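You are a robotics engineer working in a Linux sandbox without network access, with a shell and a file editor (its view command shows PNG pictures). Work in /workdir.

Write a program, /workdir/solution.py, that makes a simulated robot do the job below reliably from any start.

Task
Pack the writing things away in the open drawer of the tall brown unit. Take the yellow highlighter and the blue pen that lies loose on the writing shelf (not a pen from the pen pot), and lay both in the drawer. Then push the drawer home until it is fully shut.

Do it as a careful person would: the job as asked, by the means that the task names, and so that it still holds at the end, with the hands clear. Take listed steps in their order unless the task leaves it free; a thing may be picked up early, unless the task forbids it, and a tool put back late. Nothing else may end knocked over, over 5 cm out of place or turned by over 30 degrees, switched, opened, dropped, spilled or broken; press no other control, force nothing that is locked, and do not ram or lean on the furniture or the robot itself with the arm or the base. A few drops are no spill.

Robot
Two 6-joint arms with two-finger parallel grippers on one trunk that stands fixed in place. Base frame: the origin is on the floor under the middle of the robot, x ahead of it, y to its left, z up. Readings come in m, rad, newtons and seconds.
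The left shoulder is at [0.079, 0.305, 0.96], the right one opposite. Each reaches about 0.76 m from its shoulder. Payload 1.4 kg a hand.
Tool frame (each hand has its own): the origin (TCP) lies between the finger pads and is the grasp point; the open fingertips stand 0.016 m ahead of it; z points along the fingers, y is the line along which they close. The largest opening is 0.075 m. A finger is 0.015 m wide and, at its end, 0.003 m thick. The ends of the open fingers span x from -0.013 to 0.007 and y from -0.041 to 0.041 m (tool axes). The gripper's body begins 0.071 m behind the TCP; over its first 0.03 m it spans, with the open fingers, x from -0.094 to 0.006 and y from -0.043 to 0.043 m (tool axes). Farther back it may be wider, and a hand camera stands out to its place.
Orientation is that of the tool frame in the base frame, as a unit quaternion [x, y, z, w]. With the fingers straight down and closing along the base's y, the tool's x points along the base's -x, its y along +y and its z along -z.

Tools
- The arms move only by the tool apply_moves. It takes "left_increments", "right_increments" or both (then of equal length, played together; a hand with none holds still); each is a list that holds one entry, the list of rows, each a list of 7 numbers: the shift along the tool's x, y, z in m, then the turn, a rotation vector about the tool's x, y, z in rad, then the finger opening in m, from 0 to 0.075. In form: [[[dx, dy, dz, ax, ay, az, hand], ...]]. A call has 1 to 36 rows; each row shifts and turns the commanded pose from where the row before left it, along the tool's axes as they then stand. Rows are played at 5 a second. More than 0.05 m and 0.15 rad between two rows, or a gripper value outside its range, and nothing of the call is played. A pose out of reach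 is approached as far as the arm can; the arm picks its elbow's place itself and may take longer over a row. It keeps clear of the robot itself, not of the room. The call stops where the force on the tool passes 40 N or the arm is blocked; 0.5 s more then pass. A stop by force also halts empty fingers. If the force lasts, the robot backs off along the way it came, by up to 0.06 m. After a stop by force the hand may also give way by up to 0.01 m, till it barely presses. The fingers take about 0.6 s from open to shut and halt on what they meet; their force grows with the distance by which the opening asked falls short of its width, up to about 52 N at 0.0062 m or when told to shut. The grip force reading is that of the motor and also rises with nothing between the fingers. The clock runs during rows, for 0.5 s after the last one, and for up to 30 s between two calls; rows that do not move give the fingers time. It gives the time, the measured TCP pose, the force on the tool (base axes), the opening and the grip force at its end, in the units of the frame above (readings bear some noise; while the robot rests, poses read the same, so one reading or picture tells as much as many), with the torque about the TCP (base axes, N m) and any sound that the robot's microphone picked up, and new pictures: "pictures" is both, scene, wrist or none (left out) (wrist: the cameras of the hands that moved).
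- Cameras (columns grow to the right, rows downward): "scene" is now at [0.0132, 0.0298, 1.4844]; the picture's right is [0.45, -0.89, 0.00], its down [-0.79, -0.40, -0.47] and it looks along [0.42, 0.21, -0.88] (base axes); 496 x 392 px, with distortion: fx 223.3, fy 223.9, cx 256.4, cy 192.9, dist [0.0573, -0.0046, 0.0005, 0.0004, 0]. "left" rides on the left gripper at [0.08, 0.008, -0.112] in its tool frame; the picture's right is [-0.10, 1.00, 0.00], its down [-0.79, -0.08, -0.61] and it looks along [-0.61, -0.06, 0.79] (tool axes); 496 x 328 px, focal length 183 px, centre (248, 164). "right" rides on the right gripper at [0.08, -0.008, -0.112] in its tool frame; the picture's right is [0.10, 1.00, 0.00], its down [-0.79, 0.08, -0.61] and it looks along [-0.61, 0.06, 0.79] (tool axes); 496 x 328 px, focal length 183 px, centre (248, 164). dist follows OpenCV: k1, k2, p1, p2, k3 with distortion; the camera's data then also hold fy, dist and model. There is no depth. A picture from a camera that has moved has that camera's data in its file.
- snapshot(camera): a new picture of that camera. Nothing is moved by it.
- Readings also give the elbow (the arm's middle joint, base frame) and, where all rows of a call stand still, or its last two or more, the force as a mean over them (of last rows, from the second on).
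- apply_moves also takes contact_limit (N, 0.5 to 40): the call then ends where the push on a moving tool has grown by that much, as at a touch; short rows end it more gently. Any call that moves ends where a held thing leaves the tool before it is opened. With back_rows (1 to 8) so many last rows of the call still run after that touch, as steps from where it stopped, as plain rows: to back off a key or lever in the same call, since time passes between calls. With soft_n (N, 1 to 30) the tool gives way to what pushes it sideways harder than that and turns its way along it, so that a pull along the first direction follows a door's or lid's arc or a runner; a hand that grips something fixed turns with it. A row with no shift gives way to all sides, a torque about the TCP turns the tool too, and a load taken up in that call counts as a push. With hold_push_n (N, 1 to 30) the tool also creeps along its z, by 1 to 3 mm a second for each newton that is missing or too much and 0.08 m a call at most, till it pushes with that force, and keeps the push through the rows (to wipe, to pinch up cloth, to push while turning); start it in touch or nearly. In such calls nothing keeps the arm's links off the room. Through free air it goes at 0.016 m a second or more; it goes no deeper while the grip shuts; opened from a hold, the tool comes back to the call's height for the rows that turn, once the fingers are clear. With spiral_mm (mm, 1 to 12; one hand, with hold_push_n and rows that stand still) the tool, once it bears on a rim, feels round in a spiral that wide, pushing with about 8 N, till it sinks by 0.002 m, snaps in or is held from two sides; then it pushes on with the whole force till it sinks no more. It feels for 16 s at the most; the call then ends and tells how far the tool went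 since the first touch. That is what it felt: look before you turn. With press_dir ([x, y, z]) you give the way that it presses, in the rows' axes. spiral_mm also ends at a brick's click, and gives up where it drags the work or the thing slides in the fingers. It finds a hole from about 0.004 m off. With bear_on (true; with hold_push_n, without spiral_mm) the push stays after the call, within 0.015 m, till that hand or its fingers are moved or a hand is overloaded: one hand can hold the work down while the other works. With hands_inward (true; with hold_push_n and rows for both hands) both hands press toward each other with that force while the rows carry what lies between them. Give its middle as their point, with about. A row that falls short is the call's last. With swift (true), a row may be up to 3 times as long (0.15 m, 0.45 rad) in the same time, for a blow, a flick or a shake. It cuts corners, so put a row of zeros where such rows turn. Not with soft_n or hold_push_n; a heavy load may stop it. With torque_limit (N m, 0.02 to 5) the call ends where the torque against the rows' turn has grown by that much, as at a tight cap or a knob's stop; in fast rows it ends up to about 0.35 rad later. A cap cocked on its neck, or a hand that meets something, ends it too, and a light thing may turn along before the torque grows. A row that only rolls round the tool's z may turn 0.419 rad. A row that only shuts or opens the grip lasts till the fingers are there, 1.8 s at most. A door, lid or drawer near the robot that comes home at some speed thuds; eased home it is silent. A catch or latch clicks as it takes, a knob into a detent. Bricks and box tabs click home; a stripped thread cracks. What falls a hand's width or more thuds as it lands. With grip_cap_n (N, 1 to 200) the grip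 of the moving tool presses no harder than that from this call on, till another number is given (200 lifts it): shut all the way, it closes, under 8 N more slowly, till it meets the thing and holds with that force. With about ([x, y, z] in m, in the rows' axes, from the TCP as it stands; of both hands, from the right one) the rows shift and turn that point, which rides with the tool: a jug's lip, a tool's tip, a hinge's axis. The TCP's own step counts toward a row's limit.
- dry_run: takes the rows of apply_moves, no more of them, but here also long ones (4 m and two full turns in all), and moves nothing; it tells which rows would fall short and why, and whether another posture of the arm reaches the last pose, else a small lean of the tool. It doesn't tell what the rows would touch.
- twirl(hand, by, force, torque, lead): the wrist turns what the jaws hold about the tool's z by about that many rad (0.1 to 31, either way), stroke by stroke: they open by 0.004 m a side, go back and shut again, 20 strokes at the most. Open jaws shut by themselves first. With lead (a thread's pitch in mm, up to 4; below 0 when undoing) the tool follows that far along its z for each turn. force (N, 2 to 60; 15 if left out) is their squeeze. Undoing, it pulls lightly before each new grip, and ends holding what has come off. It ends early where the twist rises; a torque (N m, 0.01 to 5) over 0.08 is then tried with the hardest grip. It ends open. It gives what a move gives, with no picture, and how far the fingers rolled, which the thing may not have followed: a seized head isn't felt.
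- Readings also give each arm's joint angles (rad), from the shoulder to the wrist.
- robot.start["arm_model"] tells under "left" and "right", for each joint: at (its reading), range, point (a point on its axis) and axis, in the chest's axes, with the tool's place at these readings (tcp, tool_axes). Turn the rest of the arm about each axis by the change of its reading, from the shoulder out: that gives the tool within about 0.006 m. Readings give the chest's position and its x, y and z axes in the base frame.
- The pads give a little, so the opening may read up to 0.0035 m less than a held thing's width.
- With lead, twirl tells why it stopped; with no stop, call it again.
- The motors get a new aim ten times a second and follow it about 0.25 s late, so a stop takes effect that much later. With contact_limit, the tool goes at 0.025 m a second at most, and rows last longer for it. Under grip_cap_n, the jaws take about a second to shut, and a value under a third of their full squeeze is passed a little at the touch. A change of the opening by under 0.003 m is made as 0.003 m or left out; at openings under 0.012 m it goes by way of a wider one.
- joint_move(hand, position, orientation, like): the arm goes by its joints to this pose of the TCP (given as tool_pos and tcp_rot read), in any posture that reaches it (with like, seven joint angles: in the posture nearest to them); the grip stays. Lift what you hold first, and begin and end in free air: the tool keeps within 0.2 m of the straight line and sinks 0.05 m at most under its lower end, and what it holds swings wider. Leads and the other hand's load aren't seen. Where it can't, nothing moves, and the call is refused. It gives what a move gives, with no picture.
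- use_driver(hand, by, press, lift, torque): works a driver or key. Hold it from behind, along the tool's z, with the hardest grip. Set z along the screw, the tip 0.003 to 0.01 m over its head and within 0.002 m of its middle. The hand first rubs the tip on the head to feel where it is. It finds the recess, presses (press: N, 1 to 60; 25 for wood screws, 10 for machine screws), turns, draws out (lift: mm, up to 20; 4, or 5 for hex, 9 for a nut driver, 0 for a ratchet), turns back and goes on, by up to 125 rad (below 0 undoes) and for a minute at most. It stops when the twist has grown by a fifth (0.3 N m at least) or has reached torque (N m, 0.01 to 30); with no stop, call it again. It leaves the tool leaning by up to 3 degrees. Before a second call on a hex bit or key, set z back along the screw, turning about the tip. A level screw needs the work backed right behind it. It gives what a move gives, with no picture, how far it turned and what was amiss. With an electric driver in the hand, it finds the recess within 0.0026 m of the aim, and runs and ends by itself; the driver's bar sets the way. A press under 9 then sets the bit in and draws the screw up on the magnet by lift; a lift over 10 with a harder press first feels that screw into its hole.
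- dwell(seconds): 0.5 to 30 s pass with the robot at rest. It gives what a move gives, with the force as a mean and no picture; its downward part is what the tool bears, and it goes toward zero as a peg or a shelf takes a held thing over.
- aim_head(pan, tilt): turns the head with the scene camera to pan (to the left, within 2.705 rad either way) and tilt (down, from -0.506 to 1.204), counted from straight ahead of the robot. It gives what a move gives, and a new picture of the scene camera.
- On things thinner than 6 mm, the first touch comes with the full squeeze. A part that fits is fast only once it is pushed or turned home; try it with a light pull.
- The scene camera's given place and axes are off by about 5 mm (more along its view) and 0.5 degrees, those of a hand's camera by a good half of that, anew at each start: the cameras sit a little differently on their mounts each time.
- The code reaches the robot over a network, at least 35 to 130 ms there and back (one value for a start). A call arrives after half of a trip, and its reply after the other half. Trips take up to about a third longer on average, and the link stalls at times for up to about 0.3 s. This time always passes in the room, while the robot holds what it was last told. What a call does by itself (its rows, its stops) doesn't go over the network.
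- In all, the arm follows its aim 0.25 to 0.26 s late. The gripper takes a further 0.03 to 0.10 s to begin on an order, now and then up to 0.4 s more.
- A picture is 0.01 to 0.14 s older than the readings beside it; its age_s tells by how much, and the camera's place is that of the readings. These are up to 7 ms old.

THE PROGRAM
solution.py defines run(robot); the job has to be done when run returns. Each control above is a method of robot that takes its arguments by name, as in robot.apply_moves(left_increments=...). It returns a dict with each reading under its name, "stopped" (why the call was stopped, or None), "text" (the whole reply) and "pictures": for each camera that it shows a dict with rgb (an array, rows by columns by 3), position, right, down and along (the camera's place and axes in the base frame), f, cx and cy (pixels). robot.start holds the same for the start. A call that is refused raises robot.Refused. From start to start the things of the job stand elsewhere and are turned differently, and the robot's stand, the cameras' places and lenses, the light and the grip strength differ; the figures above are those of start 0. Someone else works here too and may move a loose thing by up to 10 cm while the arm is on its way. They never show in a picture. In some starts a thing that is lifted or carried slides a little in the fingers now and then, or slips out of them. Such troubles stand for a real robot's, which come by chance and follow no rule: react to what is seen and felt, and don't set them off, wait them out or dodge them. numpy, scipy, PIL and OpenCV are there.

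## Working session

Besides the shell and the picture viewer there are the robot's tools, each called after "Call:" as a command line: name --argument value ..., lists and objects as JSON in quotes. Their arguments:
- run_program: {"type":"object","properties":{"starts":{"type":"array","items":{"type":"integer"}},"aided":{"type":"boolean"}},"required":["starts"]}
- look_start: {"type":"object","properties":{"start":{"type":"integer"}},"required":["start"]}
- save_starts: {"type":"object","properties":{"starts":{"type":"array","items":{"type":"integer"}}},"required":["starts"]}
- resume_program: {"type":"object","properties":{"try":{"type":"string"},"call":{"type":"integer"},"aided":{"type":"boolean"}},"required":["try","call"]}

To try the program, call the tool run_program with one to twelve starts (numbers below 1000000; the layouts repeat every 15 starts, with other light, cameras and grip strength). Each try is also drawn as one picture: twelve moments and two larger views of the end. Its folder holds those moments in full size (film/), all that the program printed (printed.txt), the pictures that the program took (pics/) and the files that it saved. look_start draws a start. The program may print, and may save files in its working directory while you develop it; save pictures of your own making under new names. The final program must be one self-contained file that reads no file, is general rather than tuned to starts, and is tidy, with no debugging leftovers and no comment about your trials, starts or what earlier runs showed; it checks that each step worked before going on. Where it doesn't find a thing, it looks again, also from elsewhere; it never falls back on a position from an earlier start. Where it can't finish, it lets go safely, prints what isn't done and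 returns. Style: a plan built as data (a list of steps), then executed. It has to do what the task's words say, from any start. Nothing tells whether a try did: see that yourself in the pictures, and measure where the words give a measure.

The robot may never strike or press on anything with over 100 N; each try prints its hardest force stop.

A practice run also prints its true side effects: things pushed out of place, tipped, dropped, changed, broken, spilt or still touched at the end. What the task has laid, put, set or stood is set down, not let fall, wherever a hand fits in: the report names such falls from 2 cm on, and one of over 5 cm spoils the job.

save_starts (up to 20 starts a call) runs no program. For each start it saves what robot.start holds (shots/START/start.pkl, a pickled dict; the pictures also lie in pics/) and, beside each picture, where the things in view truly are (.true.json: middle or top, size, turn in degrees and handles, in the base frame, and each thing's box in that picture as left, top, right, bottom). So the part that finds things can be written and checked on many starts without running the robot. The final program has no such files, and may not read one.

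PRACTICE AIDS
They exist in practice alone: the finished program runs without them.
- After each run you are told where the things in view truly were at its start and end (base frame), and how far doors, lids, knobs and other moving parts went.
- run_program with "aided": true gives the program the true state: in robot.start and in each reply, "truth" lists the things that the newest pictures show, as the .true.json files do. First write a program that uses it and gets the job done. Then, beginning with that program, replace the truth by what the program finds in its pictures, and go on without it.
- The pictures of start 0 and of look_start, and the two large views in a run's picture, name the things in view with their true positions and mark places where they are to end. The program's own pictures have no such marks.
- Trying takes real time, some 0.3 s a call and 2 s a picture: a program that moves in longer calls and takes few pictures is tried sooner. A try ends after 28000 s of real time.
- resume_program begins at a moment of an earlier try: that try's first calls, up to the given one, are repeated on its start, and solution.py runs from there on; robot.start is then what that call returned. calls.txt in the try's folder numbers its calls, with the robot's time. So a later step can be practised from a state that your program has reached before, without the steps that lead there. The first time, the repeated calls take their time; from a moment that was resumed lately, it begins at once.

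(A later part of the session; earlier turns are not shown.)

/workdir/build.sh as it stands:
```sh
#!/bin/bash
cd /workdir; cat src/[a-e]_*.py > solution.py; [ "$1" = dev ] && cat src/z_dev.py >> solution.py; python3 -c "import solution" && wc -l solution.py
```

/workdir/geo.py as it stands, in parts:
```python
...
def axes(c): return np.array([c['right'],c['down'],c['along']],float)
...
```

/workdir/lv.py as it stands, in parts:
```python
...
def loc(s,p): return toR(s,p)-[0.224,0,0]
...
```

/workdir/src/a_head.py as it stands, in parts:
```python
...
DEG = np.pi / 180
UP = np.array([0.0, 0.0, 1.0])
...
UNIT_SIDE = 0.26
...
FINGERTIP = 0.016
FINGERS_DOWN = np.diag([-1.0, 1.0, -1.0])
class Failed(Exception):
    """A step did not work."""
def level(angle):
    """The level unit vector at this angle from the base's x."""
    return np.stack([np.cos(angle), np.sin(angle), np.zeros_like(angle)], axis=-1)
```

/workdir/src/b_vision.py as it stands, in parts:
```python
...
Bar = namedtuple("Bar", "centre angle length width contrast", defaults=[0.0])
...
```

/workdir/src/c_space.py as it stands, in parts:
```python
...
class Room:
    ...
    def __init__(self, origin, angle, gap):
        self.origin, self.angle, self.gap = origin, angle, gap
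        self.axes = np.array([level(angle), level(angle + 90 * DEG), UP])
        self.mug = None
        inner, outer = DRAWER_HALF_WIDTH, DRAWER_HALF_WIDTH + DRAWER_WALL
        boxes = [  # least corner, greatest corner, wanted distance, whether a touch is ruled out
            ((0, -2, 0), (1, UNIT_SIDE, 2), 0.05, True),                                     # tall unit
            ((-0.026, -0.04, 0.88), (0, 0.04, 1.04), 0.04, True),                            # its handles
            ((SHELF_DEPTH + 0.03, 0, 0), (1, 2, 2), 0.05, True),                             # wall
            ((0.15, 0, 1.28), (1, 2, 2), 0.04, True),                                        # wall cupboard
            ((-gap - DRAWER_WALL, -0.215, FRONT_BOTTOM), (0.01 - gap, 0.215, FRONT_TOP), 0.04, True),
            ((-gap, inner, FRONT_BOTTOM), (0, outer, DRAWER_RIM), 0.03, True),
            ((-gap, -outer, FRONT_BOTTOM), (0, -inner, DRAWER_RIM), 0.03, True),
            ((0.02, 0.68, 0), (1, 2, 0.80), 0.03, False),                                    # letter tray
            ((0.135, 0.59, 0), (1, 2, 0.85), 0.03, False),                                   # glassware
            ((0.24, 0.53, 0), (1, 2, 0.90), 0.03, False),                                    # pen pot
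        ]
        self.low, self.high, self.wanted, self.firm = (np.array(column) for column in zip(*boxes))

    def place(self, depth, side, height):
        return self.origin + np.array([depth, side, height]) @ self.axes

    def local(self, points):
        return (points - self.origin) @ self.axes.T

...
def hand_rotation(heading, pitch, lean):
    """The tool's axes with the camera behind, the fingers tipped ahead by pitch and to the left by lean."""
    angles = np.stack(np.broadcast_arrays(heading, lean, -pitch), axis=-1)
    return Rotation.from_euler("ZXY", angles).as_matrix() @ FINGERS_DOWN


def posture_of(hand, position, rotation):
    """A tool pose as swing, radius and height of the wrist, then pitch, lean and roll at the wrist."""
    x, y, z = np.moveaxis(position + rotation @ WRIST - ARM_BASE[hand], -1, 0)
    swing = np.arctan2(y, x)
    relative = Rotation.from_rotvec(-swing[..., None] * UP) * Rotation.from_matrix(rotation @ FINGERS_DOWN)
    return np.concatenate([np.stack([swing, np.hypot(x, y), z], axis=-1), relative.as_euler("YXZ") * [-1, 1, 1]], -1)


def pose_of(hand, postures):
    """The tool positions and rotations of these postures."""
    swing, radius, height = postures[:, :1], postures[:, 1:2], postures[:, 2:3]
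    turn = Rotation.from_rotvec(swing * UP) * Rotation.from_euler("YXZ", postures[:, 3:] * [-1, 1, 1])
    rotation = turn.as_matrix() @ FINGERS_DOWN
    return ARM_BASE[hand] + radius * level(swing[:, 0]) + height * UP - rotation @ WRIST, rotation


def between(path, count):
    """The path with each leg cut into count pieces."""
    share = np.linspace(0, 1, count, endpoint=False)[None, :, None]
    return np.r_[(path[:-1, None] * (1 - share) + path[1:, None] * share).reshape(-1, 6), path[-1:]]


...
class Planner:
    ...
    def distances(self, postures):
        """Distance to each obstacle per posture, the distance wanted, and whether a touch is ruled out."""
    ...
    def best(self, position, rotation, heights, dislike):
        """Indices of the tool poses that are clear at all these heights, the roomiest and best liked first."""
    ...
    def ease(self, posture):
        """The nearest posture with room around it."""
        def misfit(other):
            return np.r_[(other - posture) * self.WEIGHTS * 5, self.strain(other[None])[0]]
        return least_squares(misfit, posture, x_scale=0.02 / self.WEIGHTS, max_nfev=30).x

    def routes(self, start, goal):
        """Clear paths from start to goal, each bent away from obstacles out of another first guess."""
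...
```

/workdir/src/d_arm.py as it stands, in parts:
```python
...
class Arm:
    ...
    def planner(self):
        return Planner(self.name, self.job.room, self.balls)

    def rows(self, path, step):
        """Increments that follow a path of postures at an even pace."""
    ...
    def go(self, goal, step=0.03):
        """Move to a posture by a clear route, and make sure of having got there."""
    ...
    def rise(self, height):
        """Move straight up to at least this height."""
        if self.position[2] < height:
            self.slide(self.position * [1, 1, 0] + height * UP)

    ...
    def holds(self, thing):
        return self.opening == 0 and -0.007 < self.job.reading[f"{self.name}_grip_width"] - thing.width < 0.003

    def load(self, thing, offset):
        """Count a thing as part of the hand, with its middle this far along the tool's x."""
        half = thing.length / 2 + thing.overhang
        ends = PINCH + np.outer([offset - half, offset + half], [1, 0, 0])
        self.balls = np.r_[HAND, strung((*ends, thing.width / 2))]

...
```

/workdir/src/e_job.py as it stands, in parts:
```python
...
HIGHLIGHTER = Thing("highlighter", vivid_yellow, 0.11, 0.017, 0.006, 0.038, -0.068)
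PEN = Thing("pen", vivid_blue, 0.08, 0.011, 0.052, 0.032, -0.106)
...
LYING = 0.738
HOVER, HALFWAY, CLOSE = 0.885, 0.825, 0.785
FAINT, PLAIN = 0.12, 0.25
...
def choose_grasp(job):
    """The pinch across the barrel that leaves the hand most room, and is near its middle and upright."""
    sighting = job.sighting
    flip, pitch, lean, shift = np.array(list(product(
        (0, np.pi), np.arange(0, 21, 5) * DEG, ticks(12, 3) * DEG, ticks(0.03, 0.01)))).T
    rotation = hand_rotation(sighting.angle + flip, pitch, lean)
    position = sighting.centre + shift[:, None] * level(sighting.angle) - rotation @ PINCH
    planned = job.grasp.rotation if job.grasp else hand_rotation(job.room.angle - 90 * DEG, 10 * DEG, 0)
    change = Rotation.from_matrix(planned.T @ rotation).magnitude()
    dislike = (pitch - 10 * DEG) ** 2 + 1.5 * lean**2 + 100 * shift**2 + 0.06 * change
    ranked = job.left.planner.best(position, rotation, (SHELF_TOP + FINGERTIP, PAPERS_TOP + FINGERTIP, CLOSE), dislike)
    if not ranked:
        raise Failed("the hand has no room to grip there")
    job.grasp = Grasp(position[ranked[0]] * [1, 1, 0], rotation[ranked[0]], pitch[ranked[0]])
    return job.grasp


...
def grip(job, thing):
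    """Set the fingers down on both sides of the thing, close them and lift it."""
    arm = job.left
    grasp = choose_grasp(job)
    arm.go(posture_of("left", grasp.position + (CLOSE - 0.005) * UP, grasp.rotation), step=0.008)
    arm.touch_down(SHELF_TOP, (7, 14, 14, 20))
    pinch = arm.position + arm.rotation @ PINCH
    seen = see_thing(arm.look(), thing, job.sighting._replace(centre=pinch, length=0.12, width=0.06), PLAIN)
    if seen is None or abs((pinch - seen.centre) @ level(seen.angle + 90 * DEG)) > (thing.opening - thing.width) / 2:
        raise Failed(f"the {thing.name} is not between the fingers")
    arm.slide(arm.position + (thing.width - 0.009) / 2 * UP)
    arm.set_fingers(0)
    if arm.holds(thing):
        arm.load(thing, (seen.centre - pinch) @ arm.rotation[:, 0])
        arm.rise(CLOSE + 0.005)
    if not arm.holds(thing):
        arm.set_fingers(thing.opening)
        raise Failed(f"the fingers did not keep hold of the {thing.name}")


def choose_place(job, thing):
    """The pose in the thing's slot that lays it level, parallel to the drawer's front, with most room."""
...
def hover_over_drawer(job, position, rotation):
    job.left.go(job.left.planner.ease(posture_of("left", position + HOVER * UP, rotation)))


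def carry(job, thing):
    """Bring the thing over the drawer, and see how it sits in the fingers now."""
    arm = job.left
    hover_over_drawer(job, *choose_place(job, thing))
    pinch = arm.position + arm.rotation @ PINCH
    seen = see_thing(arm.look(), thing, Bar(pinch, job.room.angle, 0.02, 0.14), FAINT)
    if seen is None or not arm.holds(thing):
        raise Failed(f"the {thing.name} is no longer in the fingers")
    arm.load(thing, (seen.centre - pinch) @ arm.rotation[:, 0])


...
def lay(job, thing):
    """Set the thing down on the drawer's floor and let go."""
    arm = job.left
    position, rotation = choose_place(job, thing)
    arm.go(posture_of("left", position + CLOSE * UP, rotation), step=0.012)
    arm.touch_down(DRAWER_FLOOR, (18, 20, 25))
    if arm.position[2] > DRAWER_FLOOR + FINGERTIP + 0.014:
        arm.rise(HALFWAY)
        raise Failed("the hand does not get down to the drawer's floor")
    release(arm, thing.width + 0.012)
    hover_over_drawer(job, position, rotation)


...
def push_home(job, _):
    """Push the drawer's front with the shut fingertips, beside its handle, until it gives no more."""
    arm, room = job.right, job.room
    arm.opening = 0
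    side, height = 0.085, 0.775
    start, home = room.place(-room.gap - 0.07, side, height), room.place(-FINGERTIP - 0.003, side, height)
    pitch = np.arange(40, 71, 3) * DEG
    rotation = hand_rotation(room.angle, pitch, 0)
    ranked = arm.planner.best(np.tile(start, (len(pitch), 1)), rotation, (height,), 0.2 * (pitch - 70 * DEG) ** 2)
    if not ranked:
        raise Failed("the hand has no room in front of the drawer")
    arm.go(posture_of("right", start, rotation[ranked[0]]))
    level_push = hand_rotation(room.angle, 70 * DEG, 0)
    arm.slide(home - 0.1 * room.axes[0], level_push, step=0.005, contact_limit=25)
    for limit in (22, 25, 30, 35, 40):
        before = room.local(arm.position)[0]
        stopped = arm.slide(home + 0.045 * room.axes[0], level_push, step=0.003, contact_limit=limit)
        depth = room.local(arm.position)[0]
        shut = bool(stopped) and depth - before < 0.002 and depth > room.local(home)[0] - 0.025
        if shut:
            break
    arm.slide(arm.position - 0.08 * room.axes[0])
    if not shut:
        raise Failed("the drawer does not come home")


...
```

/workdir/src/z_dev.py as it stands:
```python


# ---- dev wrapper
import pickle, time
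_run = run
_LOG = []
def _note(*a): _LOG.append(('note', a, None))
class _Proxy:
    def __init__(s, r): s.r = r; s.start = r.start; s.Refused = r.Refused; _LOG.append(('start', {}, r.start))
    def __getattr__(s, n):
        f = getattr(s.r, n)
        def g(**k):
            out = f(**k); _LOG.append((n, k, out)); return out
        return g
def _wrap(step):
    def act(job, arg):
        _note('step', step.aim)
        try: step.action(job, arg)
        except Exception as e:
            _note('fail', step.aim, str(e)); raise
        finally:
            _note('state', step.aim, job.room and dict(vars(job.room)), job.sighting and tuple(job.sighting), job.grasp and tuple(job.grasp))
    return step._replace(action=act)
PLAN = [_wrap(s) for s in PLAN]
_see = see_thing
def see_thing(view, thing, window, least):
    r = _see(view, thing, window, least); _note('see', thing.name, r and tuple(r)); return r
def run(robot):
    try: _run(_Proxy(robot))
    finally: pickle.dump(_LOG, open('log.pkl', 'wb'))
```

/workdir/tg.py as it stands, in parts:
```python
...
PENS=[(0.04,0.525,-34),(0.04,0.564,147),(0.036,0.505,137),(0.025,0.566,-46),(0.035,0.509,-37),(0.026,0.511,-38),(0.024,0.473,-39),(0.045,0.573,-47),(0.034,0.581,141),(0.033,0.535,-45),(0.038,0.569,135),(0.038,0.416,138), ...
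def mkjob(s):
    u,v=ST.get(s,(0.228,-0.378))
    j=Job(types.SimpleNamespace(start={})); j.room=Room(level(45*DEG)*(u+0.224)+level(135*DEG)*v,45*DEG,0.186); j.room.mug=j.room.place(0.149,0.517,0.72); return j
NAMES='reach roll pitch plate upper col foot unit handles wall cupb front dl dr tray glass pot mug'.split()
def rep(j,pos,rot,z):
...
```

```bash
cd /workdir && python3 - <<'E'
p='src/e_job.py'; s=open(p).read()
s=s.replace('''        arm.rise(CLOSE + 0.005)
    if not arm.holds(thing):''','''        arm.rise(HALFWAY)
    if not arm.holds(thing):''')
s=s.replace('''    """Bring the thing over the drawer, and see how it sits in the fingers now."""
    arm = job.left
    hover_over_drawer(job, *choose_place(job, thing))
''','''    """Bring the thing along the shelf and across to the drawer, and see how it sits in the fingers now."""
    arm, room = job.left, job.room
    position, rotation = choose_place(job, thing)
    if room.local(arm.position)[1] > UNIT_SIDE:
        turning = Rotation.from_matrix([arm.rotation, rotation]).mean().as_matrix()
        arm.go(arm.planner.ease(posture_of("left", room.place(0.065, UNIT_SIDE + 0.13, HALFWAY), turning)), step=0.015)
    hover_over_drawer(job, position, rotation)
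''')
s=s.replace('''    job.left.go(job.left.planner.ease(posture_of("left", position + HOVER * UP, rotation)))''','''    job.left.go(job.left.planner.ease(posture_of("left", position + HOVER * UP, rotation)), step=0.035)''')
a=s.index("    side, height = 0.085, 0.775"); b=s.index("    level_push =")
s=s[:a]+'''    side, pitch = np.array(list(product((0.085, -0.085), np.arange(46, 71, 3) * DEG))).T
    start = room.place(-room.gap - 0.07, 0, PUSHING) + side[:, None] * room.axes[1]
    rotation = hand_rotation(room.angle, pitch, 0)
    ranked = arm.planner.best(start, rotation, (PUSHING,), 0.5 * (pitch - 70 * DEG) ** 2 + 0.05 * (side < 0))
    if not ranked:
        raise Failed("the hand has no room in front of the drawer")
    arm.go(posture_of("right", start[ranked[0]], rotation[ranked[0]]))
    home = room.place(-FINGERTIP - 0.003, side[ranked[0]], PUSHING)
'''+s[b:]
s=s.replace("HOVER, HALFWAY, CLOSE = 0.885, 0.825, 0.785","HOVER, HALFWAY, CLOSE, PUSHING = 0.885, 0.825, 0.785, 0.78")
s=s.replace("+ 0.06 * change","+ 0.1 * change")
open(p,'w').write(s)
p='src/c_space.py'; s=open(p).read()
s=s.replace('''            ((0.02, 0.68, 0)''','''            ((-1, -2, 0), (-0.2, -0.2, 0.85), 0.04, False),                                  # covered chair
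            ((0.02, 0.68, 0)''')
open(p,'w').write(s)
E
sed -i "s/front dl dr tray/front dl dr chair tray/" tg.py; ./build.sh dev; cat > tr.py <<'E'
from tg import *
for s in (0,1,4,8,12,13,11):
    for th,(d,b,y) in ((PEN,PENS[s]),(HIGHLIGHTER,(0.138,0.368,45))):
        if th is HIGHLIGHTER and s not in (4,8,12): continue
        j=mkjob(s); j.sighting=Bar(j.room.place(d,b,0.738)-(0.021*(th is PEN))*level(y*DEG),y*DEG,0,0)
        g=choose_grasp(j); j.left.load(th,0); p,r=choose_place(j,th); pl=j.left.planner; room=j.room
        a=posture_of('left',g.position+HALFWAY*UP,g.rotation)
        turning = Rotation.from_matrix([g.rotation, r]).mean().as_matrix()
        w=pl.ease(posture_of("left", room.place(0.065, UNIT_SIDE + 0.13, HALFWAY), turning)); h=pl.ease(posture_of('left',p+HOVER*UP,r))
        print(s,th.name)
        for x,y in((a,w),(w,h)):
            rs=pl.routes(x,y)
            if not rs: print('  none'); continue
            P,R=pose_of('left',rs[0]); gaps=pl.distances(between(rs[0],12))[0].min(0)
            print('  ',len(j.left.rows(rs[0],0.035)),' '.join('(%.2f %.2f %.2f h%.0f)'%(*room.local(q),Rotation.from_matrix(m@FINGERS_DOWN).as_euler('ZXY')[0]/DEG) for q,m in zip(P,R)),' '.join(f'{n}:{x*1000:.0f}' for n,x in zip(NAMES,gaps) if x<0.018))
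E
python3 tr.py
```

```text
838 solution.py
0 pen
   5 (0.03 0.55 0.82 h-34) (0.04 0.52 0.82 h-34) (0.04 0.49 0.82 h-33) (0.05 0.47 0.82 h-34) (0.06 0.44 0.83 h-36) (0.06 0.40 0.83 h-38) 
   15 (0.06 0.40 0.83 h-38) (-0.03 0.41 0.84 h-33) (-0.09 0.38 0.86 h-43) (-0.10 0.29 0.86 h-52) (-0.11 0.18 0.87 h-52) (-0.11 0.06 0.89 h-46) 
1 pen
   5 (0.04 0.55 0.82 h-33) (0.04 0.52 0.82 h-33) (0.04 0.49 0.82 h-33) (0.05 0.47 0.82 h-33) (0.06 0.44 0.83 h-35) (0.06 0.40 0.83 h-37) 
   15 (0.06 0.40 0.83 h-37) (-0.03 0.41 0.84 h-35) (-0.09 0.38 0.85 h-44) (-0.11 0.29 0.86 h-52) (-0.11 0.17 0.87 h-51) (-0.11 0.05 0.89 h-46) 
4 pen
   7 (0.03 0.51 0.82 h-37) (0.06 0.45 0.85 h-54) (0.06 0.45 0.84 h-34) (0.06 0.44 0.83 h-33) (0.06 0.42 0.83 h-36) (0.06 0.40 0.83 h-39) plate:4 mug:18
   14 (0.06 0.40 0.83 h-39) (-0.02 0.42 0.84 h-52) (-0.07 0.39 0.85 h-62) (-0.09 0.29 0.86 h-61) (-0.10 0.18 0.87 h-54) (-0.11 0.07 0.88 h-45) reach:18
4 highlighter
   6 (0.13 0.37 0.82 h45) (0.12 0.37 0.82 h37) (0.10 0.38 0.82 h28) (0.09 0.39 0.82 h20) (0.08 0.40 0.82 h12) (0.06 0.40 0.83 h2) 
   17 (0.06 0.40 0.83 h2) (-0.02 0.42 0.84 h-22) (-0.07 0.39 0.86 h-52) (-0.09 0.29 0.86 h-58) (-0.09 0.18 0.87 h-54) (-0.09 0.06 0.88 h-47) 
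8 pen
   29 (0.04 0.58 0.82 h141) (0.05 0.53 0.88 h114) (0.03 0.51 0.90 h63) (0.03 0.49 0.90 h10) (0.04 0.46 0.89 h-41) (0.03 0.41 0.83 h-88) roll:17 plate:17
   13 (0.03 0.41 0.83 h-88) (-0.03 0.39 0.84 h-84) (-0.07 0.36 0.85 h-78) (-0.10 0.30 0.86 h-72) (-0.10 0.18 0.87 h-60) (-0.11 0.06 0.89 h-45) roll:17
8 highlighter
   6 (0.13 0.37 0.82 h45) (0.12 0.37 0.82 h37) (0.10 0.38 0.82 h28) (0.09 0.39 0.82 h20) (0.07 0.40 0.83 h12) (0.06 0.40 0.83 h2) 
   18 (0.06 0.40 0.83 h2) (0.01 0.42 0.88 h-38) (-0.05 0.41 0.89 h-58) (-0.08 0.31 0.89 h-61) (-0.09 0.19 0.88 h-53) (-0.09 0.06 0.88 h-47) plate:17
12 pen
   5 (0.04 0.55 0.82 h-37) (0.04 0.52 0.82 h-36) (0.04 0.49 0.82 h-36) (0.05 0.46 0.82 h-37) (0.06 0.43 0.82 h-38) (0.07 0.40 0.83 h-39) 
   14 (0.07 0.40 0.83 h-39) (-0.03 0.41 0.84 h-34) (-0.10 0.38 0.85 h-40) (-0.11 0.29 0.86 h-49) (-0.11 0.18 0.87 h-49) (-0.11 0.08 0.88 h-45) reach:17
12 highlighter
   6 (0.13 0.37 0.82 h45) (0.12 0.37 0.82 h36) (0.10 0.38 0.82 h28) (0.09 0.39 0.82 h19) (0.08 0.40 0.82 h11) (0.07 0.40 0.83 h2) 
   15 (0.07 0.40 0.83 h2) (-0.03 0.42 0.84 h-11) (-0.10 0.38 0.85 h-35) (-0.10 0.28 0.86 h-48) (-0.09 0.18 0.87 h-51) (-0.09 0.07 0.88 h-46) reach:18
13 pen
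   5 (0.03 0.55 0.82 h-48) (0.03 0.52 0.83 h-45) (0.03 0.49 0.83 h-44) (0.04 0.46 0.83 h-44) (0.06 0.44 0.83 h-44) (0.07 0.40 0.83 h-45) roll:17
   15 (0.07 0.40 0.83 h-45) (-0.03 0.41 0.84 h-34) (-0.10 0.38 0.86 h-39) (-0.10 0.29 0.86 h-50) (-0.10 0.18 0.87 h-54) (-0.11 0.06 0.89 h-46) 
11 pen
   2 (0.04 0.40 0.83 h-42) (0.04 0.42 0.83 h-40) (0.05 0.41 0.83 h-40) (0.05 0.41 0.83 h-41) (0.06 0.41 0.83 h-41) (0.06 0.40 0.83 h-42) 
   14 (0.06 0.40 0.83 h-42) (-0.03 0.41 0.84 h-39) (-0.09 0.39 0.86 h-47) (-0.10 0.29 0.86 h-54) (-0.10 0.18 0.87 h-52) (-0.11 0.07 0.88 h-45) 
```

```bash
cd /workdir && python3 - <<'E'
p='src/e_job.py'; s=open(p).read()
s=s.replace('''        turning = Rotation.from_matrix([arm.rotation, rotation]).mean().as_matrix()
''','''        swing, *_, roll = arm.posture
        turning = hand_rotation((swing + roll + room.angle - 90 * DEG) / 2, job.grasp.pitch, 0)
''')
open(p,'w').write(s)
E
./build.sh dev
cat > sm.py <<'E'
# one-line digest per try
import pickle,sys,glob,re,numpy as np
from lv import *
for f in sorted(glob.glob(f'runs/{sys.argv[1]}_*'),key=lambda f:int(f.split('start')[1])):
    s=int(f.split('start')[1])
    try: L=pickle.load(open(f+'/log.pkl','rb'))
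    except Exception: print(s,'no log'); continue
    ev=[]; step=''; prev=None
    for name,k,r in L:
        if name=='note':
            if k[0]=='step': step=k[1]; prev=None if 'find' in step else prev
            if k[0]=='fail': ev.append(f'FAIL[{k[1]}: {k[2][:60]}]')
            if k[0]=='see' and k[2]:
                c=loc(s,k[2][0])
                if 'over' in step and prev is not None and np.linalg.norm(c-prev)>0.03: ev.append(f'moved {k[1][:3]} {prev[:2]}->{c[:2]}')
                prev=c
        elif name=='apply_moves':
            h='left' if 'left_increments' in k else 'right'
            if r['stopped'] and 'asked' not in r['stopped']: ev.append(f'STOP[{step[:22]} {loc(s,r[h+"_tool_pos"])} {r["stopped"][:55]} {r.get("heard")}]')
            elif r.get('heard') and 'push' not in step: ev.append(f'heard {r["heard"]} in {step}')
            last=r
    print(s,s%15,'t%.0f'%last['clock'],*ev)
E
```

```text
839 solution.py
```

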